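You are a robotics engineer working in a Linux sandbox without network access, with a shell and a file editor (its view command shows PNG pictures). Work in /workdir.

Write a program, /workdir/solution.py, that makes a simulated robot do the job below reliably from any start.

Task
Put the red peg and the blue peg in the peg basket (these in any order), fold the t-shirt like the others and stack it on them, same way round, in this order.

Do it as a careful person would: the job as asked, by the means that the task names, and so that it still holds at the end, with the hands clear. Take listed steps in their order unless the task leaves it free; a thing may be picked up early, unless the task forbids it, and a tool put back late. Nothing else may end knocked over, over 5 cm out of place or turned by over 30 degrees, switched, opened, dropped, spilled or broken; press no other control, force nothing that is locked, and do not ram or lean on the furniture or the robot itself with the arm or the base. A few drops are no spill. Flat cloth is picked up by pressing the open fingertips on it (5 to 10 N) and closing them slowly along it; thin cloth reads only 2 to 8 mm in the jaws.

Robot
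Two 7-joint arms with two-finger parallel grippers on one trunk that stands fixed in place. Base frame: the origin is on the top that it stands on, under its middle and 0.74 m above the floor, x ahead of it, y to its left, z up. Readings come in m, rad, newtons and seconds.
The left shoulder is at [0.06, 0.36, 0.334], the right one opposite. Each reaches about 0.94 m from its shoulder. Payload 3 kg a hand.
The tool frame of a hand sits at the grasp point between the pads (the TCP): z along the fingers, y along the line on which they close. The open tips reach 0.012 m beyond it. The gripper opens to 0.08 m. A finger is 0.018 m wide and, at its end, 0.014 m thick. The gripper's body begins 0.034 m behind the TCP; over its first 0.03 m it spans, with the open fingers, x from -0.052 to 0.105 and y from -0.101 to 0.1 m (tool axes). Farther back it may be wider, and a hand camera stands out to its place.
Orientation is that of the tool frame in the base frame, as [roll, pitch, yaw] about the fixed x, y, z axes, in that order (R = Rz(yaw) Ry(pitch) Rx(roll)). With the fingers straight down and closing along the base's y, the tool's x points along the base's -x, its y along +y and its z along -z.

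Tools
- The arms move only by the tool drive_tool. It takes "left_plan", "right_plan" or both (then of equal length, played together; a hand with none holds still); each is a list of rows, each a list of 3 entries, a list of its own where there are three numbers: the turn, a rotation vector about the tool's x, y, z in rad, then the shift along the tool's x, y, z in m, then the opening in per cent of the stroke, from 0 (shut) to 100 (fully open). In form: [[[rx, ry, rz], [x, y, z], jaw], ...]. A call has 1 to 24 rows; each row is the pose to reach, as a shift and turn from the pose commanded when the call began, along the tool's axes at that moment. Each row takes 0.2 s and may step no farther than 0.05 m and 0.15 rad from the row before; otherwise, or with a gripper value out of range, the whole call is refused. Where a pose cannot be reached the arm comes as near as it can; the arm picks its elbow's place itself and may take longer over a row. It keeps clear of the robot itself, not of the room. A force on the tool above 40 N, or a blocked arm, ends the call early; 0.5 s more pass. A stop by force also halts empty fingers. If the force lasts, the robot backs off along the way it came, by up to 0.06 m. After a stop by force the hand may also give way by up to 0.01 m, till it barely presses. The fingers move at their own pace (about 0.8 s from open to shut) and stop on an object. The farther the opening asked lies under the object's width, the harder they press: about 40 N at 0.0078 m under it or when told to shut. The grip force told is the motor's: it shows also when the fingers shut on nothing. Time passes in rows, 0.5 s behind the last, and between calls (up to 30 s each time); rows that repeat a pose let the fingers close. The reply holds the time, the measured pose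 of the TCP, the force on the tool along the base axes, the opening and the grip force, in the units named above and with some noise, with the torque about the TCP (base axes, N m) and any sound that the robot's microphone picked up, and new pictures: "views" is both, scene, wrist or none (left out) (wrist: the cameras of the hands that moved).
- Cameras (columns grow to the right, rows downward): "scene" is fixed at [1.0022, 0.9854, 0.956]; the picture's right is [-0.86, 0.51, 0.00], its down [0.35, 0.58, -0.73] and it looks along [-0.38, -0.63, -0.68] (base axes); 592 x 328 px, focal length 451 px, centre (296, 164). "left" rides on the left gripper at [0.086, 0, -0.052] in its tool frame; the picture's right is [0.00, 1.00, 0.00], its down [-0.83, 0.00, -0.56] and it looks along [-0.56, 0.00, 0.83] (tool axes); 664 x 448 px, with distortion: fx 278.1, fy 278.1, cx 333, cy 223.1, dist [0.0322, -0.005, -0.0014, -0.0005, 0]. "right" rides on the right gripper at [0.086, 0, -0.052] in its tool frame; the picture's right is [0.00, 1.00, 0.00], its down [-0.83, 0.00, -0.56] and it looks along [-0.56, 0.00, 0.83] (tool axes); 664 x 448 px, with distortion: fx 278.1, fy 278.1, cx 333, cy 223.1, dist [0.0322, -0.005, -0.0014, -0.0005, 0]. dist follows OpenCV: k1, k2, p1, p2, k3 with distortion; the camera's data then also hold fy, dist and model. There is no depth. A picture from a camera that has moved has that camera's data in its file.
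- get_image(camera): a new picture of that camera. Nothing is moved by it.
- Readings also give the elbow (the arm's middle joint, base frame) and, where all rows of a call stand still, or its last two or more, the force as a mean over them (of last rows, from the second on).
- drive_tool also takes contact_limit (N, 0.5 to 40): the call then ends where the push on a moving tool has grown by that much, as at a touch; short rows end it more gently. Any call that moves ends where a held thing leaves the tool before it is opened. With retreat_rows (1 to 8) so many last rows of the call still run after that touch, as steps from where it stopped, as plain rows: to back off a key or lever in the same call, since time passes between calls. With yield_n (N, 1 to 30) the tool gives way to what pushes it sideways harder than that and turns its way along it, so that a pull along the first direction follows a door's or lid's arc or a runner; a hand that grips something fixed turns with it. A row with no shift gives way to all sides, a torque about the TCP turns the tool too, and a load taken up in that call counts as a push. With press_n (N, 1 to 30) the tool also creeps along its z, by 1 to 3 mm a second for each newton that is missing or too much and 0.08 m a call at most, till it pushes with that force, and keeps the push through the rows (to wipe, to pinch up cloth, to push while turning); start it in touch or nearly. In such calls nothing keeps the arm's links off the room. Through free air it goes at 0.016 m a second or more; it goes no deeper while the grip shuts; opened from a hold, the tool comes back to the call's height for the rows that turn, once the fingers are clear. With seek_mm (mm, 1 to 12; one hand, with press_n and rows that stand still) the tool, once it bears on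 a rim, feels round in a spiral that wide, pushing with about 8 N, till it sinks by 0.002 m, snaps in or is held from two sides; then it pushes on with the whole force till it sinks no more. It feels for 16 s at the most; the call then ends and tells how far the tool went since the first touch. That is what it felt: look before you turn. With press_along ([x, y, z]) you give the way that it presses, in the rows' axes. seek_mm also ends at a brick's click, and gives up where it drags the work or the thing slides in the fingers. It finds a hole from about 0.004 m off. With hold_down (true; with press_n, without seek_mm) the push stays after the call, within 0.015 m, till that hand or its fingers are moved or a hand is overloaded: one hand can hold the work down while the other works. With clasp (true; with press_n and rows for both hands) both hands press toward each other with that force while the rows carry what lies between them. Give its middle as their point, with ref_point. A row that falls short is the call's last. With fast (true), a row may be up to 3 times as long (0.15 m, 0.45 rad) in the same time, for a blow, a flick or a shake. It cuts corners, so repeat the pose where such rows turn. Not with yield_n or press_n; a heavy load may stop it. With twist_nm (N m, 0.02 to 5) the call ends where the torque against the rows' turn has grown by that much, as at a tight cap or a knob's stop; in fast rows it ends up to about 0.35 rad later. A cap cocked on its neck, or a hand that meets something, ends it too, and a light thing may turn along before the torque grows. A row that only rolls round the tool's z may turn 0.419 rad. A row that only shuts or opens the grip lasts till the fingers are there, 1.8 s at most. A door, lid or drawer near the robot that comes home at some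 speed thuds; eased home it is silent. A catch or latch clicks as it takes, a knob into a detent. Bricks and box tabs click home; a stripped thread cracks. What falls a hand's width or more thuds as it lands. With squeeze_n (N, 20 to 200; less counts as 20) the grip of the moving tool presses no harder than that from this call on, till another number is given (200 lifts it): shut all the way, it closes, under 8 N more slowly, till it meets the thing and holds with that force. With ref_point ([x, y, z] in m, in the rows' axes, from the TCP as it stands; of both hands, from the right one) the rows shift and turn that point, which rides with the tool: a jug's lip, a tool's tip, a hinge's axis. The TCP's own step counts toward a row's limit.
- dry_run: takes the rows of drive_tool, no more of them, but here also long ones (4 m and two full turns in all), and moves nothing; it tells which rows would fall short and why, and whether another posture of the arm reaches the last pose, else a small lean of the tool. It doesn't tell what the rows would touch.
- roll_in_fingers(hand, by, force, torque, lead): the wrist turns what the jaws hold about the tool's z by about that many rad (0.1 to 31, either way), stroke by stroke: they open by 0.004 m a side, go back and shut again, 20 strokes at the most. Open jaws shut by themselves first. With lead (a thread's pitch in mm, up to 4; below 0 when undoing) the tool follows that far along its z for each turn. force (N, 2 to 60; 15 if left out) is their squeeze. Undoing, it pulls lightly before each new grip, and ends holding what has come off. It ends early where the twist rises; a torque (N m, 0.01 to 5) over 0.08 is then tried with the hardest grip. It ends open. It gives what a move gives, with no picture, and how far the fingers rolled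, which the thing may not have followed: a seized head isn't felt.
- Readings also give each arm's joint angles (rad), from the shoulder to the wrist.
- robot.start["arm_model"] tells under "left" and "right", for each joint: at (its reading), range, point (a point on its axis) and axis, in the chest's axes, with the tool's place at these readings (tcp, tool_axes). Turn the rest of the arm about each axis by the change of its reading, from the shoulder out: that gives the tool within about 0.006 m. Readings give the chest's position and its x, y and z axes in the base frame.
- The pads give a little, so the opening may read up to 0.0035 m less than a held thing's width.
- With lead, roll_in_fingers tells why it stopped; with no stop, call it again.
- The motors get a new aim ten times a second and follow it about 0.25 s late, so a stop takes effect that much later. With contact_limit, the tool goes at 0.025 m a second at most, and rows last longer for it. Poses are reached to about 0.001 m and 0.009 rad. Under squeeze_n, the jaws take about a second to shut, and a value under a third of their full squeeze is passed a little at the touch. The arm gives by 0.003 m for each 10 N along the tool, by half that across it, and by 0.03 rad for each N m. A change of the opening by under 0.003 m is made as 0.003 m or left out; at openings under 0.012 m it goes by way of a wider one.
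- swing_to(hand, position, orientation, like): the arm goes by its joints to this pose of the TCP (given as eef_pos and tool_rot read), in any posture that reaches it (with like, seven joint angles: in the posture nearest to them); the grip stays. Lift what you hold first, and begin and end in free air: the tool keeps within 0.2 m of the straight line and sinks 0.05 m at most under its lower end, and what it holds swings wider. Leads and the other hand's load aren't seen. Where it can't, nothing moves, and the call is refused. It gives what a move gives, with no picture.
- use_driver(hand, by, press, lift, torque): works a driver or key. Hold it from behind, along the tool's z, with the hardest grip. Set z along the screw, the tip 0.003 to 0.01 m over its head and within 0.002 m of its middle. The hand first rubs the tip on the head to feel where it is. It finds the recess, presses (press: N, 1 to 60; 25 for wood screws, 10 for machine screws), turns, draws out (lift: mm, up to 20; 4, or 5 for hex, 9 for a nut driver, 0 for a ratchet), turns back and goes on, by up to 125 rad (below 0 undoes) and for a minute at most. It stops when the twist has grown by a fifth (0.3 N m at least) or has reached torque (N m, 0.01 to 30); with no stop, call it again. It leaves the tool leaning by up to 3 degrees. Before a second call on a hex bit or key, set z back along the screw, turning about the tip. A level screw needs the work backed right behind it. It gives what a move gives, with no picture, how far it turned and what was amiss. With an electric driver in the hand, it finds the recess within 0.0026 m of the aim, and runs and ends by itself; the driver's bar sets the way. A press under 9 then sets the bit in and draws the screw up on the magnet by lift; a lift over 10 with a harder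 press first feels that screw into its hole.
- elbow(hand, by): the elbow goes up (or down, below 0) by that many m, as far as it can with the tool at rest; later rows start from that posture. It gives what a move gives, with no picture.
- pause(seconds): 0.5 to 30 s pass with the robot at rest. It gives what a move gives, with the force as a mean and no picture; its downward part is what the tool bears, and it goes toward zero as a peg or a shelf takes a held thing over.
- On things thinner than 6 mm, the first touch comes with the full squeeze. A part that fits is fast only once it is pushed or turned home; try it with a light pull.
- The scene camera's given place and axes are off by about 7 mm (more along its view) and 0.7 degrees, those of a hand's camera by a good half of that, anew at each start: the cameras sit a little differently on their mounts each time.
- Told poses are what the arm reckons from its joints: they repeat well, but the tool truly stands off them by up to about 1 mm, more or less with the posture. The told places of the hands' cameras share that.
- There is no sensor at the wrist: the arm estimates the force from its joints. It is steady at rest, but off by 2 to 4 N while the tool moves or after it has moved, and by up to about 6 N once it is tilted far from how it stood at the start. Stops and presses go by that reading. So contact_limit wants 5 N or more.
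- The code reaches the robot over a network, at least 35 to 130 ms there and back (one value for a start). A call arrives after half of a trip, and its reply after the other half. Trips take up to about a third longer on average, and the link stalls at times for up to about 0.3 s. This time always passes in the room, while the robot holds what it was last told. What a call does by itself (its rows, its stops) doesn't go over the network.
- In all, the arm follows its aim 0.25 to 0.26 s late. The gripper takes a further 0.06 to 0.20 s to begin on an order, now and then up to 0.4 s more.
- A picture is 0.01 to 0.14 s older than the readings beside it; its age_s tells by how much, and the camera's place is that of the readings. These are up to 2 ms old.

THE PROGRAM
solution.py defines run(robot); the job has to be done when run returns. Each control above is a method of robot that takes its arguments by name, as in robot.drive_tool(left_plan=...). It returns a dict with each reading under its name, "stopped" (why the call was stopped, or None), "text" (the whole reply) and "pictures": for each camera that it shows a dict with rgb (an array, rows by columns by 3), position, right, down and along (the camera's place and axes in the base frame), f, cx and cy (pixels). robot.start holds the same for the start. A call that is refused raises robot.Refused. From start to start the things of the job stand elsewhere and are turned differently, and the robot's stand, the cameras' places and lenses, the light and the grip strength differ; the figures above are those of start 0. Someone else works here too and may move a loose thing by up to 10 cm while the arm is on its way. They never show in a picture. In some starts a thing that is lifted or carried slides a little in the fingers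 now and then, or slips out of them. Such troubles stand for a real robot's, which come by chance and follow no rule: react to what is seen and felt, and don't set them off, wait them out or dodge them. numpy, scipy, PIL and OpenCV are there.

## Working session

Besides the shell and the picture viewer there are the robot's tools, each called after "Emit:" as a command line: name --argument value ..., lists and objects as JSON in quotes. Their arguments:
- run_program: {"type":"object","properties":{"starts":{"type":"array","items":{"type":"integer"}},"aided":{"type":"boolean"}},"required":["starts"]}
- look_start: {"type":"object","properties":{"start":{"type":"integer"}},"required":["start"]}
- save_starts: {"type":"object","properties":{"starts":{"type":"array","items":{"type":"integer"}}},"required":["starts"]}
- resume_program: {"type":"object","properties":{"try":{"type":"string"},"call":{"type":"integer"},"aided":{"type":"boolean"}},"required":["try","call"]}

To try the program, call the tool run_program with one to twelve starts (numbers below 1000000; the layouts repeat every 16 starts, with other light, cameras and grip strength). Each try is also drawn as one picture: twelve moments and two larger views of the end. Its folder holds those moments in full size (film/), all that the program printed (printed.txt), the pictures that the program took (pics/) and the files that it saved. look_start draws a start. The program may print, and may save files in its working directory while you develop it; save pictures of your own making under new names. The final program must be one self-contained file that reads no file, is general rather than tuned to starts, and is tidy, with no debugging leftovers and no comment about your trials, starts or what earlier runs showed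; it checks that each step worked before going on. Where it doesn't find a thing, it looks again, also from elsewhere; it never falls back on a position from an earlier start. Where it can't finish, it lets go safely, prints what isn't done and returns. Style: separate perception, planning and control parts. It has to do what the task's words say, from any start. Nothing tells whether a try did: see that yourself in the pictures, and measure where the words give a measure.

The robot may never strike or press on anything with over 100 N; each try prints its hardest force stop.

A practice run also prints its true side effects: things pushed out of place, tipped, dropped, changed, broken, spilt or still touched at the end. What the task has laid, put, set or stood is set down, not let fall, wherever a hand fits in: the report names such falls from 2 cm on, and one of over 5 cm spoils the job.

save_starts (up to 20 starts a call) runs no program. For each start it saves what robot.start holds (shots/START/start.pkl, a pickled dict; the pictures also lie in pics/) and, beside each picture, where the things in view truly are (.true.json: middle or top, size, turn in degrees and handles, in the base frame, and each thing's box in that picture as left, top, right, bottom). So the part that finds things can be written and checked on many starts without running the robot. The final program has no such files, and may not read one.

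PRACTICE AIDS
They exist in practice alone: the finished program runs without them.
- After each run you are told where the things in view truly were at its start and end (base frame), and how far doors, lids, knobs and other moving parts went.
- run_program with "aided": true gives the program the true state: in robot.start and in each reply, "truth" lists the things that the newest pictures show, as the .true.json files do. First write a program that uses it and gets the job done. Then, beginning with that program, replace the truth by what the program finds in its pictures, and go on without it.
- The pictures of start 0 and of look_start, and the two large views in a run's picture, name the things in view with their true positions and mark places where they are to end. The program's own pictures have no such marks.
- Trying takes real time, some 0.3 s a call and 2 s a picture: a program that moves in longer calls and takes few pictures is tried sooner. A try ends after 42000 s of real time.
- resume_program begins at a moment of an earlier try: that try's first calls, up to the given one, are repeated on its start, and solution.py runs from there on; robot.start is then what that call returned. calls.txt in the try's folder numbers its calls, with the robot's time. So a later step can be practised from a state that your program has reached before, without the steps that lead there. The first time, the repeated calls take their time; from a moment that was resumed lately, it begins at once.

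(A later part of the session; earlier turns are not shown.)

Emit:
run_program --starts '[10]' --aided true

```text
start 10: the program ran to its end; ended at 71 s after 23 calls; force stops 0; side effects: none; picture: runs/010_start10/film.png
truly, at the start (base frame, m): red peg middle [0.763, 0.289, 0.018], turned 29.0 degrees; peg basket top [0.708, 0.425, 0.015], turned -146.0 degrees; blue peg middle [0.813, 0.323, 0.018], turned 38.0 degrees; yellow t-shirt middle [0.446, 0.119, 0.035], its own corners (two of the hem, then the upper outer ends) [[0.5, 0.059, 0.002], [0.434, 0.1, 0.001], [0.504, 0.201, 0.001], [0.438, 0.025, 0.003]], the middle of its top edge [0.419, 0.221, 0.002], 17% lying open; peg basket middle [0.708, 0.425, 0.033], turned -146.0 degrees
truly, at the end (base frame, m): red peg middle [0.763, 0.289, 0.018], turned 29.0 degrees; peg basket top [0.708, 0.425, 0.015], turned -146.0 degrees; blue peg middle [0.813, 0.323, 0.018], turned 38.0 degrees; yellow t-shirt middle [0.521, 0.681, 0.034], its own corners (two of the hem, then the upper outer ends) [[0.563, 0.746, 0.002], [0.538, 0.69, 0.031], [0.459, 0.706, 0.001], [0.588, 0.682, 0.005]], the middle of its top edge [0.432, 0.657, 0.002], 15% lying open; peg basket middle [0.708, 0.425, 0.033], turned -146.0 degrees; peg board middle [0.746, 0.368, 0.005], turned 34.0 degrees; table ware board middle [0.474, 0.262, -0.325], turned 45.0 degrees
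survey    l [0.3 0.4 0.4 1.1 -0.3 2.2 -0.2] r [0.0 -0.3 -0.0 2.5 -0.0 1.0 0.0] Lel [0.25 0.27 0.59]
hem       l [0.2 0.9 0.1 1.6 -0.1 0.7 1.2] r [0.4 0.5 0.2 2.3 -0.2 0.4 -0.0] Lel [0.34 0.29 0.48]
up        l [-0.1 -0.5 -0.1 2.2 -0.0 1.5 0.6] r [0.7 0.1 0.6 1.5 -0.1 1.5 0.6] Lel [-0.03  0.36  0.65]
laid      l [0.2 0.9 0.1 1.4 -0.1 0.8 1.2] r [0.3 0.5 0.2 2.3 -0.2 0.4 -0.1] Lel [0.35 0.28 0.45]
survey    l [0.3 0.4 0.4 1.1 -0.3 2.2 -0.2] r [-0.0 -0.3 0.1 2.5 0.0 1.0 0.0] Lel [0.25 0.27 0.59]
far       l [-0.2 0.3 0.1 2.4 -0.1 0.4 -0.8] r [0.5 1.2 0.1 1.1 -0.3 0.3 0.0] Lel [0.24 0.39 0.61]
farend    l [0.2 0.3 0.0 2.8 -0.2 0.1 -0.4] r [0.5 1.1 0.2 1.2 -0.2 0.9 -0.1] Lel [0.22 0.32 0.62]
survey    l [0.3 0.4 0.3 1.1 -0.3 2.2 -0.2] r [0.0 -0.3 0.0 2.5 -0.0 1.0 0.0] Lel [0.25 0.27 0.58]
near      l [0.7 0.2 0.1 2.9 -0.8 0.0 0.7] r [0.3 0.5 0.2 2.3 -0.2 0.4 1.5] Lel [0.18 0.26 0.62]
nearend   l [-0.0 0.3 0.2 2.8 -0.7 0.1 0.1] r [0.4 0.7 0.2 2.0 -0.2 0.5 1.5] Lel [0.23 0.35 0.61]
survey    l [0.0 0.6 0.8 1.1 -0.4 2.2 -0.1] r [0.0 -0.3 0.0 2.5 0.0 1.0 0.0] Lel [0.27 0.3  0.57]
half      l [-0.2 1.1 0.8 1.5 -1.0 1.0 -1.4] r [0.4 0.7 0.2 2.0 -0.2 0.5 -0.1] Lel [0.37 0.38 0.42]
halfmid   l [-1.3 0.5 1.6 2.4 -0.7 0.9 -1.6] r [0.6 0.3 0.4 2.0 -0.1 0.8 0.3] Lel [0.18 0.49 0.61]
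halfend   l [-1.4 0.5 1.0 2.8 -1.4 0.4 -1.5] r [1.0 0.8 0.3 1.7 -0.3 0.7 0.7] Lel [0.16 0.54 0.59]
[]
SHORT 22 left [-0.168  0.287 -0.395]
SHORT 22 right [-0.241  0.622 -0.226]
survey    l [-1.6 0.4 1.2 2.8 -1.2 0.4 -1.6] r [1.0 0.7 0.3 1.7 -0.3 0.7 0.7] Lel [0.13 0.51 0.62]
```

```bash
cd /workdir && ls dev runs && cat dev/ctl.py
```

```text
dev:
base.py
ctl.py
e1.py
e2.py
e3.py
e4.py
e5.py
e6.py
e7.py
e8.py
mk.sh
pics.py
reach.py
tops.py
vis.py

runs:
002_start6
003_start6
004_start6
005_start6
006_start10
006_start3
006_start6
006_start9
007_start10
008_start16
008_start17
008_start18
008_start19
008_start20
008_start21
008_start23
008_start24
008_start25
008_start27
008_start28
008_start29
009_start1
009_start2
009_start5
009_start8
010_start10
import time
from dataclasses import dataclass, replace, field
import numpy as np
import cv2
from scipy import ndimage
from scipy.spatial.transform import Rotation

HANDS=('left','right')
SHOULDER={'left':np.array([0.06,0.36,0.334]),'right':np.array([0.06,-0.36,0.334])}
U=np.array([1.,1.])/np.sqrt(2); V=np.array([-1.,1.])/np.sqrt(2)
def uv(u,v): return u*U+v*V
def unit(v):
    v=np.asarray(v,float); return v/(np.linalg.norm(v)+1e-12)
def heading(v): return float(np.arctan2(v[1],v[0]))
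def direction(a): return np.array([np.cos(a),np.sin(a)])
def perp(v): return np.array([-v[1],v[0]])
def wrap(a): return (a+np.pi)%(2*np.pi)-np.pi
def at(xy,z): return np.array([xy[0],xy[1],z],float)
def rotvec(v): return Rotation.from_rotvec(v).as_matrix()
def logrot(R): return Rotation.from_matrix(R).as_rotvec()
def azimuth(h,p): return heading(np.asarray(p)[:2]-SHOULDER[h][:2])
TWIST={'left':-0.785,'right':0.785}
def unwrap(h,p,phi):
    c=azimuth(h,p)+TWIST[h]; return c+wrap(phi-c)

@dataclass
class Pose:
    p: np.ndarray
    phi: float
    lean: np.ndarray=field(default_factory=lambda:np.zeros(2))
    jaw: float=0.08
    def matrix(s):
        c,n=np.cos(s.phi),np.sin(s.phi)
        return rotvec([s.lean[1],-s.lean[0],0])@np.array([[-c,-n,0],[-n,c,0],[0,0,-1.]])
    def mix(s,o,t): return Pose(s.p+(o.p-s.p)*t,s.phi+(o.phi-s.phi)*t,s.lean+(o.lean-s.lean)*t,o.jaw)
    def z(s,z): return replace(s,p=at(s.p,z))
    def but(s,**k): return replace(s,**k)

def need_lean(h,p,limit=0.705):
    d=np.asarray(p)-SHOULDER[h]; r=np.hypot(d[0],d[1])
    for t in np.arange(0,1.4,0.02):
        if np.hypot(r-0.21*np.sin(t)-0.088*np.cos(t),d[2]+0.21*np.cos(t)-0.088*np.sin(t))<=limit: break
    return t
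def reach(h,p,phi,jaw):
    return Pose(np.asarray(p,float),phi,need_lean(h,p,0.68)*direction(azimuth(h,p)),jaw)
def camera_pose(eye,phi):
    q=Pose(np.zeros(3),phi,-0.597*direction(phi)); q.p=np.asarray(eye)-q.matrix()@[0.086,0,-0.052]; return q

class Arms:
    def __init__(s,robot):
        s.r=robot; s.st=dict(robot.start); s.n=0
        s.jaw={h:0. if s.st[h+'_finger_force']>5 else min(0.08,s.st[h+'_opening']) for h in HANDS}
    def note(s,rep):
        s.st.update(rep); s.n+=1
        if rep['stopped']: print('STOP',s.n,rep['stopped'][:150])
        return rep
    def pos(s,h): return np.array(s.st[h+'_eef_pos'],float)
    def rot(s,h): return Rotation.from_euler('xyz',s.st[h+'_tool_rot']).as_matrix()
    def force(s,h): return np.array(s.st[h+'_ft_force'],float)
    def opening(s,h): return s.st[h+'_opening']
    def pose(s,h):
        R=s.rot(h); z=R[:,2]; lean=unit(z[:2])*np.arccos(np.clip(-z[2],-1,1))
        x=rotvec([-lean[1],lean[0],0])@R[:,0]
        return Pose(s.pos(h),unwrap(h,s.pos(h),heading(-x)),lean,s.jaw[h])
    def play(s,rows,views=None,**kw):
        n=len(next(iter(rows.values()))); size=-(-n//-(-n//24))
        for a in range(0,n,size):
            args={}
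            for h,path in rows.items():
                o=s.pose(h) if a==0 else path[a-1]; R=o.matrix()
                args[h+'_plan']=[[logrot(R.T@q.matrix()).tolist(),(R.T@(q.p-o.p)).tolist(),float(np.clip(q.jaw/0.0008,0,100))] for q in path[a:a+size]]
                s.jaw[h]=path[min(n,a+size)-1].jaw
            if views and a+size>=n: args['views']=views
            rep=s.note(s.r.drive_tool(**args,**kw))
            if rep['stopped']: break
        else:
            for h,path in rows.items():
                if np.linalg.norm(s.pos(h)-path[-1].p)>0.012: print('SHORT',s.n,h,np.round(s.pos(h)-path[-1].p,3))
        return rep
    def move(s,goals,step=0.046,hold=0,**kw):
        goals={h:(g if isinstance(g,list) else [g]) for h,g in goals.items()}
        cur={h:s.pose(h) for h in goals}; rows={h:[] for h in goals}
        for i in range(max(map(len,goals.values()))):
            nxt={h:g[min(i,len(g)-1)] for h,g in goals.items()}
            n=max(1,*[int(np.ceil(max(np.linalg.norm(nxt[h].p-cur[h].p)/step,np.hypot(nxt[h].phi-cur[h].phi,np.linalg.norm(nxt[h].lean-cur[h].lean))/0.135))) for h in goals])
            for h in goals: rows[h]+=[cur[h].mix(nxt[h],(k+1)/n) for k in range(n)]
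            cur=nxt
        for h in goals: rows[h]+=[rows[h][-1]]*hold
        return s.play(rows,**kw)
    def look(s,cam): return s.note(s.r.get_image(camera=cam))['pictures'][cam]
    def things(s):
        T=s.st.get('truth',[]); return T if isinstance(T,list) else T.get('things',[])
    def shirt(s):
        for t in s.things():
            if t['name']=='yellow t-shirt': s.last=t
        return s.last

def project(pic,P):
    d=np.asarray(P,float)-pic['position']; z=d@pic['along']; ok=z>0.01; z=np.where(ok,z,1)
    x=(d@pic['right'])/z; y=(d@pic['down'])/z
    if pic.get('dist') is not None:
        k1,k2,p1,p2,k3=pic['dist']; r2=np.minimum(x*x+y*y,4.0); g=1+k1*r2+k2*r2*r2+k3*r2**3
        x,y=x*g+2*p1*x*y+p2*(r2+2*x*x),y*g+p1*(r2+2*y*y)+2*p2*x*y
    return np.where(ok[...,None],np.stack([pic['f']*x+pic['cx'],pic.get('fy',pic['f'])*y+pic['cy']],-1),-1e4)
_V,_U=np.meshgrid(np.arange(0.25,-0.55,-0.002),np.arange(-0.2,1.0,0.002),indexing='ij')
GRID=_U[...,None]*U+_V[...,None]*V
def cloth_points(pic,z=0.005,near=None):
    p=project(pic,np.dstack([GRID,np.full(_U.shape,z)])).astype(np.float32)
    im=cv2.GaussianBlur(cv2.remap(pic['rgb'],p[...,0],p[...,1],cv2.INTER_LINEAR).astype(np.float32),(0,0),1)+4
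    f=np.log(im[...,1]/im[...,2]); t=np.percentile(f[(f>0.12)&(im[...,0]>im[...,1]*1.08)],35)
    m=ndimage.binary_fill_holes(ndimage.binary_opening(f>t+0.47,iterations=2))
    lab,n=ndimage.label(m); best=max(range(1,n+1),key=lambda i:np.sum((lab==i)&(np.linalg.norm(GRID-near,axis=-1)<0.13)))
    return GRID[lab==best]
```

```bash
cd /workdir && cat dev/e7.py && cat dev/vis.py dev/pics.py dev/tops.py
```

```text
PARK=Pose(np.array([0.5,-0.35,0.3]),0.)
def survey(b):
    L=b.pose('left'); R=b.pose('right')
    b.move({'left':[L.z(max(L.p[2],0.15)),camera_pose(at(uv(0.46,-0.27),0.55),-0.785)],'right':[R.z(max(R.p[2],0.15)),PARK]}); return b.look('left')
def grasp_pose(h,xy,phi,jaw,extra=0.):
    phi=unwrap(h,xy,phi); t=need_lean(h,at(xy,0.013)); d=direction(phi); k=d@direction(azimuth(h,xy))
    t=t/max(abs(k),0.5)*np.sign(k)+extra
    return Pose(at(xy,0.012*np.cos(t)+0.007*abs(np.sin(t))+0.0005),phi,t*d,jaw)
def pinch(b,G,press=False,dz=0.):
    b.move({h:[b.pose(h).z(max(0.12,b.pos(h)[2])),g.z(0.12),g.z(0.035)] for h,g in G.items()})
    f0={h:b.force(h)[2] for h in G}
    b.move({h:g.z(g.p[2]+dz) for h,g in G.items()},step=0.012)
    f1={h:b.force(h)[2] for h in G}
    if press:
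        for h in G:
            q=b.pose(h); b.play({h:[q]*2+[q.but(jaw=q.jaw*t) for t in (0.75,0.5,0.25,0,0)]},press_n=7)
    else:
        b.play({h:[b.pose(h).but(jaw=0.)] for h in G})
    print('pinch %.0f'%b.st['time_s'],*[f'{h[0]} F{f1[h]-f0[h]:.0f}/{b.force(h)[2]-f0[h]:.0f} z{b.pos(h)[2]*1e3:.1f} o{b.opening(h)*1e3:.1f}' for h in G])
def release(b,hands,jaw=0.03):
    b.play({h:[b.pose(h).but(jaw=jaw)] for h in hands})
    b.move({h:b.pose(h).z(0.14) for h in hands})
def run(robot):
    b=Arms(robot); t0=time.time(); t=b.shirt()
    var={51:0,45:1,59:2,64:3}[int([x for x in b.things() if x['name']=='red peg'][0]['yaw'])]; print('variant',var)
    press=var==3
    S=sorted([np.array(c[:2]) for c in t['own_corners'][2:]],key=lambda c:-c[1])
    b.move({'right':PARK})
    pinch(b,{'left':grasp_pose('left',S[0],-0.5,0.048)},press,0.005)
    b.move({'left':b.pose('left').but(p=np.array([0.5,0.3,0.08]))},views='scene'); t=b.shirt()
    s=max([np.array(c[:2]) for c in t['own_corners'][2:]],key=lambda c:-c[1])
    pinch(b,{'right':grasp_pose('right',s,0.,0.048)},press,0.003)
    uc=0.46
    def two(w,v,z,phi): return {'left':reach('left',at(uv(uc+w,v),z),phi[0],0),'right':reach('right',at(uv(uc-w,v),z),phi[1],0)}
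    def path(*ws): return {h:[w[h] for w in ws] for h in HANDS}
    ph=(-0.785,-0.5)
    b.move(path({h:b.pose(h).z(0.25) for h in HANDS},two(0.24,-0.4,0.42,ph),two(0.24,-0.4,0.36,ph),two(0.24,-0.06,0.08,ph),two(0.24,-0.03,0.03,ph)))
    release(b,HANDS,0.05); survey(b); t=b.shirt()
    H=sorted([np.array(c[:2]) for c in t['own_corners'][:2]],key=lambda c:-c[1])
    e=unit(H[0]-H[1]); n=perp(e); a=heading(e)
    pinch(b,{'left':grasp_pose('left',H[0]-0.014*e+0.006*n,a,0.045),'right':grasp_pose('right',H[1]+0.014*e+0.006*n,a,0.045)},press)
    w=0.157; ph=(0.785,0.785)
    b.move(path(two(w,-0.22,0.3,ph),two(w,-0.02,0.5,ph),two(w,0.0,0.46,ph)))
    b.move(path(two(w,-0.36,0.09,ph),two(w,-0.43,0.025,ph)))
    release(b,HANDS)
    pic=survey(b); t=b.shirt(); print(t['own_corners'],t['neck'],t['lies_open'],'call',b.n)
    H=sorted([np.array(c[:2]) for c in t['own_corners'][:2]],key=lambda c:-c[1])
    o=(H[0]+H[1])/2; A=unit(np.array(t['neck'][:2])-o); B=-perp(A)
    P=cloth_points(pic,near=o+0.25*A); pa=(P-o)@A; pb=(P-o)@B
    F=0.103
    for side in (1,-1):
        k=(pa>0.33)&(pa<0.36); bs=np.percentile(side*pb[k],99.5)-0.008
        k=(pa>0.02)&(pa<0.04); bh=np.percentile(side*pb[k],99.5)-0.008
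        spec={'left':(0.345,bs),'right':(0.012,bh)}; print('side',side,np.round([bs,bh],3))
        phi=heading(B); G={}; rows={}
        for h,(ga,gb) in spec.items():
            xy=o+ga*A+side*gb*B; ex=0.; ph=phi
            if var==1 and not (h=='right' and side>0): ex=-0.3*side
            if var==2 and not (h=='right' and side>0): ph=phi-np.pi/2
            if var==2 and h=='left' and side>0: ph=phi-np.pi/2
            G[h]=g=grasp_pose(h,xy,ph,0.036,ex); r=gb-F; rows[h]=[]
            for th in np.linspace(0,np.pi,9)[1:]:
                p=at(o+ga*A+side*(F+r*np.cos(th))*B,0.014+0.012*th/np.pi+0.75*r*np.sin(th))
                lean=g.lean+(0.3*side*B-g.lean)*th/np.pi if var==1 else g.lean
                rows[h].append(Pose(p,g.phi,lean,0.))
        pinch(b,G,press); b.move(rows); release(b,HANDS); survey(b)
    phi=heading(B); G={'left':grasp_pose('left',o+0.006*A+0.085*B,phi+np.pi,0.05),'right':grasp_pose('right',o+0.006*A-0.085*B,phi,0.05)}
    pinch(b,G,press,0.002); rows={}
    for h,g in G.items():
        rows[h]=[Pose(at(g.p[:2]+A*0.22*(1-np.cos(th)),0.016+0.02*th/np.pi+0.17*np.sin(th)),g.phi,g.lean*0,0.) for th in np.linspace(0,np.pi,15)[1:]]
    b.move(rows); release(b,HANDS); pic=survey(b); print('folded at call',b.n)
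    pile=[x for x in b.things() if x['name'].startswith('folded')]
    P=cloth_points(pic,near=o+0.33*A); pa=(P-o)@A; pb=(P-o)@B
    a0=np.percentile(pa[abs(pb)<0.03],0.5); mid=np.mean(np.percentile(pb[pa<a0+0.08],[1,99])); print('bundle',np.round([a0,pa.max(),*np.percentile(pb,[0.5,99.5])],3))
    if not pile:
        b.move({'left':camera_pose(at(uv(0.15,-0.25),0.5),-0.785)}); b.look('left'); pile=[x for x in b.things() if x['name'].startswith('folded')]
    pile=max(pile,key=lambda x:x['centre'][2]); c=np.array(pile['centre'][:2]); D=direction(np.radians(pile['yaw']+90))
    g=grasp_pose('left',o+(a0+0.012)*A+mid*B,heading(B),0.065)
    pinch(b,{'left':g},press,0.004)
    ph=unwrap('left',c,heading(-perp(D))-np.pi); print('phi',g.phi,ph)
    b.move({'left':[Pose(at(g.p[:2]+0.08*A,0.16),g.phi,jaw=0),Pose(at(g.p[:2]+0.18*A,0.33),g.phi,jaw=0),Pose(at(c+0.13*D,0.33),ph,jaw=0)]},views='scene')
    b.move({'left':[Pose(at(c+0.13*D,0.28),ph,jaw=0),Pose(at(c-0.06*D,0.12),ph,jaw=0),Pose(at(c-0.115*D,0.072),ph,jaw=0)]},step=0.03,views='scene')
    release(b,['left'],0.06)
    b.move({'left':camera_pose(at(c,0.42),-0.785)}); b.look('left')
    t=b.shirt(); print(t['corners'],t['top_z'],round(time.time()-t0))
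import numpy as np, cv2, json, pickle
from PIL import Image
def project(pic, P):
    P=np.asarray(P,float); d=P-np.asarray(pic['position'])
    z=d@np.asarray(pic['along']); x=(d@np.asarray(pic['right']))/z; y=(d@np.asarray(pic['down']))/z
    if pic.get('dist') is not None:
        k1,k2,p1,p2,k3=pic['dist']; r2=np.minimum(x*x+y*y,4.0); g=1+k1*r2+k2*r2*r2+k3*r2**3
        x,y=x*g+2*p1*x*y+p2*(r2+2*x*x), y*g+p1*(r2+2*y*y)+2*p2*x*y
    u=pic['f']*x+pic['cx']; v=pic.get('fy',pic['f'])*y+pic['cy']
    return np.stack([np.where(z>0.01,u,-1e4),np.where(z>0.01,v,-1e4)],-1)
def load(path):
    p=json.load(open(path.replace('.png','.json'))); p['rgb']=np.array(Image.open(path).convert('RGB')); return p
def top(pic,x0=-0.4,x1=1.2,y0=-0.6,y1=1.1,res=0.002,z=0.0,grid=True):
    # x up, y left
    xs=np.arange(x1,x0,-res); ys=np.arange(y1,y0,-res)
    X,Y=np.meshgrid(xs,ys,indexing='ij')
    uv=project(pic,np.stack([X,Y,np.full_like(X,z)],-1)).astype(np.float32)
    im=cv2.remap(pic['rgb'],uv[...,0],uv[...,1],cv2.INTER_LINEAR)
    if grid:
        for x in np.arange(np.ceil(x0*10),x1*10+.01)/10:
            r=int((x1-x)/res); cv2.putText(im,f'{x:.1f}',(2,r+4),0,0.35,(0,255,255),1)
            for y in np.arange(np.ceil(y0*10),y1*10+.01)/10:
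                c=int((y1-y)/res); cv2.circle(im,(c,r),1,(0,255,255),-1)
        for y in np.arange(np.ceil(y0*10),y1*10+.01)/10:
            cv2.putText(im,f'{y:.1f}',(int((y1-y)/res)-10,10),0,0.35,(0,255,255),1)
    return im
def sheet(ims,cols,path,scale=1):
    ims=[cv2.resize(np.ascontiguousarray(i),None,fx=scale,fy=scale,interpolation=cv2.INTER_AREA if scale<1 else cv2.INTER_CUBIC) if scale!=1 else i for i in ims]
    h=max(i.shape[0] for i in ims); w=max(i.shape[1] for i in ims); rows=-(-len(ims)//cols)
    W=np.zeros((h*rows,w*cols,3),np.uint8)
    for k,i in enumerate(ims):
        if i.ndim==2: i=np.dstack([i]*3)
        W[(k//cols)*h:(k//cols)*h+i.shape[0],(k%cols)*w:(k%cols)*w+i.shape[1]]=i
    Image.fromarray(W).save(path)
def topuv(pic,u0=-0.1,u1=0.95,v0=-0.55,v1=0.2,res=0.001,z=0.0,grid=True):
    us=np.arange(u0,u1,res); vs=np.arange(v1,v0,-res)
    V,U=np.meshgrid(vs,us,indexing='ij')
    p=project(pic,np.stack([(U-V)*.70711,(U+V)*.70711,np.full_like(U,z)],-1)).astype(np.float32)
    im=cv2.remap(pic['rgb'],p[...,0],p[...,1],cv2.INTER_CUBIC)
    if grid:
        for v in np.arange(np.ceil(v0*10),v1*10+.01)/10:
            r=int((v1-v)/res); cv2.putText(im,f'{v:.1f}',(2,r+4),0,0.35,(0,255,255),1)
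            for u in np.arange(np.ceil(u0*10),u1*10+.01)/10:
                cv2.circle(im,(int((u-u0)/res),r),1,(0,255,255),-1)
        for u in np.arange(np.ceil(u0*10),u1*10+.01)/10:
            cv2.putText(im,f'{u:.1f}',(int((u-u0)/res)-10,10),0,0.35,(0,255,255),1)
    return im
import sys,glob,os; sys.path.insert(0,'/workdir/dev')
from vis import *
run=sorted(glob.glob('/workdir/runs/%s*'%sys.argv[1]))[0]
pat=sys.argv[2] if len(sys.argv)>2 else ''
sc=float(sys.argv[3]) if len(sys.argv)>3 else 0.6
import re
f=[x for x in sorted(glob.glob(run+'/pics/*.png')) if '000_' not in os.path.basename(x) and re.search(pat,os.path.basename(x))]
ims=[]
for x in f:
    im=np.array(Image.open(x).convert('RGB')); cv2.putText(im,os.path.basename(x)[:-4],(5,25),0,0.8,(0,255,255),2); ims.append(im)
print(len(ims))
sheet(ims,max(1,int(1400/(664*sc))),'/workdir/view/a.png',sc)
import sys,glob,os; sys.path.insert(0,'/workdir/dev')
from vis import *
ims=[]; cols=0
for d in sorted(glob.glob('/workdir/runs/%s*'%sys.argv[1])):
    f=[x for x in sorted(glob.glob(d+'/pics/*left.png')) if '000_' not in os.path.basename(x)]
    f=f[int(sys.argv[2]):]; cols=max(cols,len(f)); ims.append(f)
out=[]
for f in ims:
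    for k in range(cols):
        if k<len(f):
            last=k==len(f)-1
            out.append(topuv(load(f[k]),u0=-0.18 if last else 0.17,u1=0.42 if last else 0.77,v0=-0.5,v1=0.1,res=0.0022,grid=False,z=0.05 if last else 0.005))
        else: out.append(np.zeros((10,10,3),np.uint8))
sheet(out,cols,'/workdir/view/a.png')
```

```bash
cd /workdir && cat dev/base.py && cat dev/e8.py
```

```text
import time
import numpy as np
import cv2
from scipy.spatial.transform import Rotation as Rot

HANDS=('left','right')
UP=np.array([0.,0.,1.])
def unit(v):
    v=np.asarray(v,float); return v/(np.linalg.norm(v)+1e-12)
def rotvec(v): return Rot.from_rotvec(v).as_matrix()
def logrot(R): return Rot.from_matrix(R).as_rotvec()
def down(phi,tilt=0.0,side=0.0):
    """tool down; camera looks toward phi; tilt>0 points the fingers toward phi"""
    c,s=np.cos(phi),np.sin(phi)
    R=np.array([[-c,-s,0],[-s,c,0],[0,0,-1.]])
    return R@rotvec([0,-tilt,0])@rotvec([side,0,0])
def frame(z,y):
    z=unit(z); y=unit(np.asarray(y,float)-z*np.dot(y,z)); return np.column_stack([np.cross(y,z),y,z])
CAM_AT=np.array([0.086,0,-0.052]); CAM_R=np.array([[0,1,0],[-0.8268,0,-0.5625],[-0.5625,0,0.8268]]).T
def cam_pose(eye,target,right):
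    z=unit(np.asarray(target,float)-eye); x=unit(np.asarray(right,float)-z*np.dot(right,z))
    C=np.column_stack([x,np.cross(z,x),z]); R=Rot.from_matrix(C@CAM_R.T).as_matrix()
    return np.asarray(eye)-R@CAM_AT,R

class Kin:
    def __init__(s,m,chest):
        s.at=np.array(m['at']); s.rng=np.array(m['range']); s.pt=np.array(m['point'])+chest
        s.ax=np.array([unit(a) for a in m['axis']]); s.tcp=np.array(m['tcp'])+chest
        s.R=Rot.from_matrix(np.array(m['tool_axes']).T).as_matrix()
    def fk(s,q):
        R=np.eye(3); t=np.zeros(3); pts=[]; axs=[]
        Q=Rot.from_rotvec(s.ax*(q-s.at)[:,None]).as_matrix()
        for i in range(7):
            pts.append(R@s.pt[i]+t); axs.append(R@s.ax[i])
            t=t+R@(s.pt[i]-Q[i]@s.pt[i]); R=R@Q[i]
        return R@s.tcp+t,R@s.R,np.array(pts),np.array(axs)
    def ik(s,p,R,q,n=60,margin=0.05):
        q=np.array(q,float); lo=s.rng[:,0]+margin; hi=s.rng[:,1]-margin
        for k in range(n):
            pp,RR,pts,axs=s.fk(q)
            e=np.r_[p-pp,0.3*logrot(R@RR.T)]
            if np.linalg.norm(e)<5e-4: break
            J=np.vstack([np.cross(axs,pp-pts).T,0.3*axs.T])
            free=np.ones(7,bool)
            for _ in range(3):
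                Jf=J*free
                dq=Jf.T@np.linalg.solve(Jf@Jf.T+1e-3*np.eye(6),e)
                bad=((q<=lo)&(dq<0))|((q>=hi)&(dq>0))
                if not bad.any(): break
                free&=~bad
            q=np.clip(q+dq*min(1,0.4/(np.abs(dq).max()+1e-9)),lo,hi)
        return q,np.linalg.norm(e)

class Bot:
    def __init__(s,robot):
        s.r=robot; s.st=dict(robot.start); s.n=0
        s.jaw={h:min(100.,max(0.,s.st[h+'_opening']/0.0008)) for h in HANDS}
        for h in HANDS:
            if s.st[h+'_finger_force']>5: s.jaw[h]=0.
        s.verbose=False
    def upd(s,rep,what=''):
        s.st.update(rep); s.n+=1
        if s.verbose:
            print(s.n,what,'t=%.1f'%rep.get('time_s',-1),'stop:',rep.get('stopped'),*[f"{h[0]}:{np.round(s.pos(h),3)} F{np.round(s.st[h+'_ft_force'],1)} o{s.st[h+'_opening']:.4f}" for h in HANDS])
        return rep
    def pos(s,h): return np.array(s.st[h+'_eef_pos'],float)
    def rot(s,h): return Rot.from_euler('xyz',s.st[h+'_tool_rot']).as_matrix()
    def q(s,h): return np.array(s.st[h+'_joint angles'],float)
    def play(s,paths,what='',**kw):
        """paths: hand -> list of (p,R,jaw) absolute"""
        n=max(len(v) for v in paths.values()); rep=None
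        k=-(-n//24); size=-(-n//k)
        views=kw.pop('views',None)
        for a in range(0,n,size):
            args={}
            for h,path in paths.items():
                path=list(path)+[path[-1]]*(n-len(path))
                p0,R0=(s.pos(h),s.rot(h)) if a==0 else path[a-1][:2]
                args[h+'_plan']=[[logrot(R0.T@R).tolist(),(R0.T@(np.asarray(p)-p0)).tolist(),float(j)] for p,R,j in path[a:a+size]]
                s.jaw[h]=path[min(n,a+size)-1][2]
            if views and a+size>=n: args['views']=views
            rep=s.upd(s.r.drive_tool(**args,**kw),what)
            if rep['stopped']:
                print('   ',rep['text'][:300].replace('\n',' | ')); break
        return rep
    def go(s,what='',step=0.045,turn=0.14,hold=0,**kw):
        """left=/right= : (p,R,jaw) or list of those; None keeps"""
        goals={h:kw.pop(h) for h in HANDS if h in kw}
        goals={h:(g if isinstance(g,list) else [g]) for h,g in goals.items()}
        cur={h:(s.pos(h),s.rot(h),s.jaw[h]) for h in goals}; paths={h:[] for h in goals}
        for i in range(max(len(g) for g in goals.values())):
            nxt={}
            for h,g in goals.items():
                w=tuple(g[min(i,len(g)-1)]); w=w+(None,)*(3-len(w))
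                nxt[h]=tuple(c if x is None else x for c,x in zip(cur[h],w))
            n=max(1,*[int(np.ceil(max(np.linalg.norm(nxt[h][0]-cur[h][0])/step,np.linalg.norm(logrot(cur[h][1].T@nxt[h][1]))/turn)-1e-6)) for h in goals])
            for h in goals:
                (p0,R0,j0),(p1,R1,j1)=cur[h],nxt[h]; w=logrot(R0.T@R1); p1=np.asarray(p1,float)
                paths[h]+=[(p0+(p1-p0)*t,R0@rotvec(w*t),j1) for t in np.arange(1,n+1)/n]
                cur[h]=(p1,R1,j1)
        for h in goals: paths[h]+=[paths[h][-1]]*hold
        return s.play(paths,what,**kw)
    def grip(s,h,jaw,**kw): return s.play({h:[(s.pos(h),s.rot(h),jaw)]},'grip',**kw)
    def look(s,cam):
        rep=s.upd(s.r.get_image(camera=cam),'look '+cam); return rep['pictures'][cam]
    def swing(s,h,p,R,like=None):
        kw={} if like is None else {'like':[float(x) for x in like]}
        return s.upd(s.r.swing_to(hand=h,position=[float(x) for x in p],orientation=Rot.from_matrix(R).as_euler('xyz').tolist(),**kw),'swing '+h)
    def pause(s,t): return s.upd(s.r.pause(seconds=t),'pause')
    def truth(s):
        for t in s.st.get('truth',[]) if isinstance(s.st.get('truth'),list) else s.st.get('truth',{}).get('things',[]):
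            if 'shirt' in t['name']: print('    T',{k:v for k,v in t.items() if k!='box'})
    def shirt(s):
        T=s.st.get('truth',[]); T=T if isinstance(T,list) else T.get('things',[])
        for t in T:
            if t['name']=='yellow t-shirt':
                print('    T',t['own_corners'],t['neck'],t['lies_open']); s.last=t; return t
        return s.last
    def pinch(s,hands,force=7,rows=5):
        s.play({h:[(s.pos(h),s.rot(h),s.jaw[h])]*4 for h in hands},'press',press_n=force)
        return s.play({h:[(s.pos(h),s.rot(h),s.jaw[h]*(1-t)) for t in list(np.arange(1,rows+1)/rows)+[1,1]] for h in hands},'pinch',press_n=force)
def uv(u,v,z): return np.array([(u-v)*0.70711,(u+v)*0.70711,z])
def survey(b,u=0.47,v=-0.2,z=0.55):
    p,R=cam_pose(uv(u,v,z),uv(u,v,0),[0.707,0.707,0])
    b.go(left=(p,R,100),right=([0.42,-0.3,0.3],down(0),100)); b.look('left'); return b.shirt()
PARK=Pose(np.array([0.5,-0.35,0.3]),0.)
def log(b,what):
    print(what.ljust(9),*[f"{h[0]} {np.round(b.st[h+'_joint angles'],1).tolist()}".replace(', ',' ') for h in HANDS],'Lel',np.round(b.st['left_elbow'],2))
def run(robot):
    b=Arms(robot)
    b.move({'right':PARK,'left':[Pose(np.array([0.45,0.12,0.25]),-0.5),Pose(np.array([0.45,0.12,0.06]),-0.5)]})
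    b.play({'left':[b.pose('left').but(jaw=0.)]})
    b.move({'left':[b.pose('left').z(0.36),Pose(at(uv(0.85,0.12),0.36),0.5,jaw=0.),Pose(at(uv(0.85,0.12),0.08),0.5,jaw=0.)]})
    b.play({'left':[b.pose('left').but(jaw=0.08)]})
    b.move({'left':b.pose('left').z(0.3)}); robot.pause(seconds=2)
    def P(h,u,v,z,phi): return reach(h,at(uv(u,v),z),unwrap(h,uv(u,v),phi),0.03)
    def S(): b.move({'left':[b.pose('left').z(max(0.15,b.pos('left')[2])),camera_pose(at(uv(0.46,-0.27),0.55),-0.785)],'right':[b.pose('right').z(max(0.15,b.pos('right')[2])),PARK]}); log(b,'survey')
    def two(what,*w):
        b.move({'left':[P('left',*x[0]) for x in w],'right':[P('right',*x[1]) for x in w]}); log(b,what)
    S()
    two('hem',((0.62,-0.4,0.15,0.785),(0.3,-0.4,0.15,0.785)),((0.62,-0.4,0.03,0.785),(0.3,-0.4,0.03,0.785)))
    two('up',((0.62,-0.22,0.3,0.785),(0.3,-0.22,0.3,0.785)),((0.62,0,0.5,0.785),(0.3,0,0.5,0.785)))
    two('laid',((0.62,-0.43,0.03,0.785),(0.3,-0.43,0.03,0.785)))
    S()
    two('far',((0.67,-0.1,0.15,-0.785),(0.62,-0.43,0.15,0.785)),((0.67,-0.1,0.07,-0.785),(0.62,-0.43,0.03,0.785)))
    two('farend',((0.47,-0.1,0.03,-0.785),(0.54,-0.43,0.03,0.785)))
    S()
    two('near',((0.25,-0.1,0.15,-0.785),(0.3,-0.43,0.15,-0.785)),((0.25,-0.1,0.03,-0.785),(0.3,-0.43,0.03,-0.785)))
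    two('nearend',((0.45,-0.1,0.03,-0.785),(0.38,-0.43,0.03,-0.785)))
    S()
    two('half',((0.545,-0.43,0.15,-2.356),(0.375,-0.43,0.15,0.785)),((0.545,-0.43,0.03,-2.356),(0.375,-0.43,0.03,0.785)))
    two('halfmid',((0.545,-0.2,0.2,-2.356),(0.375,-0.2,0.2,0.785)))
    two('halfend',((0.545,0.01,0.035,-2.356),(0.375,0.01,0.035,0.785))); print(b.st['text'][:400] if b.st['stopped'] else [l for l in b.st['text'].split('\n') if ':' not in l or 'short' in l])
    b.look('scene')
    S()
```

View /workdir/start0/pics/000_scene.png

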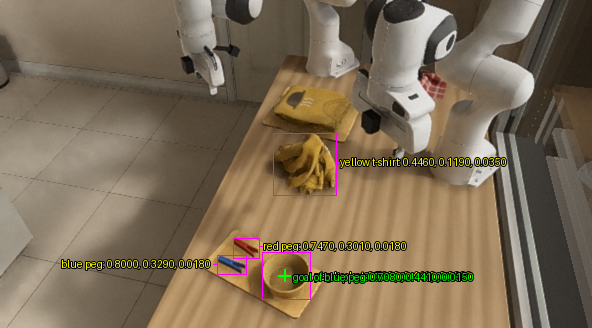

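```bash
cd /workdir && python dev/tops.py 009 0 && cp view/a.png view/b.png && cat shots/0/*scene.true.json | head -c 3000; ls shots/0 runs/009_start1 runs/009_start1/pics
```

```text
runs/009_start1:
calls.txt
film
film.png
pics
printed.txt
solution.py

runs/009_start1/pics:
000_left.json
000_left.png
000_right.json
000_right.png
000_scene.json
000_scene.png
006_scene.json
006_scene.png
018_left.json
018_left.png
030_left.json
030_left.png
041_left.json
041_left.png
052_left.json
052_left.png
063_left.json
063_left.png
069_scene.json
069_scene.png
070_scene.json
070_scene.png
074_left.json
074_left.png

shots/0:
pics
start.pklcat: 'shots/0/*scene.true.json': No such file or directory
```

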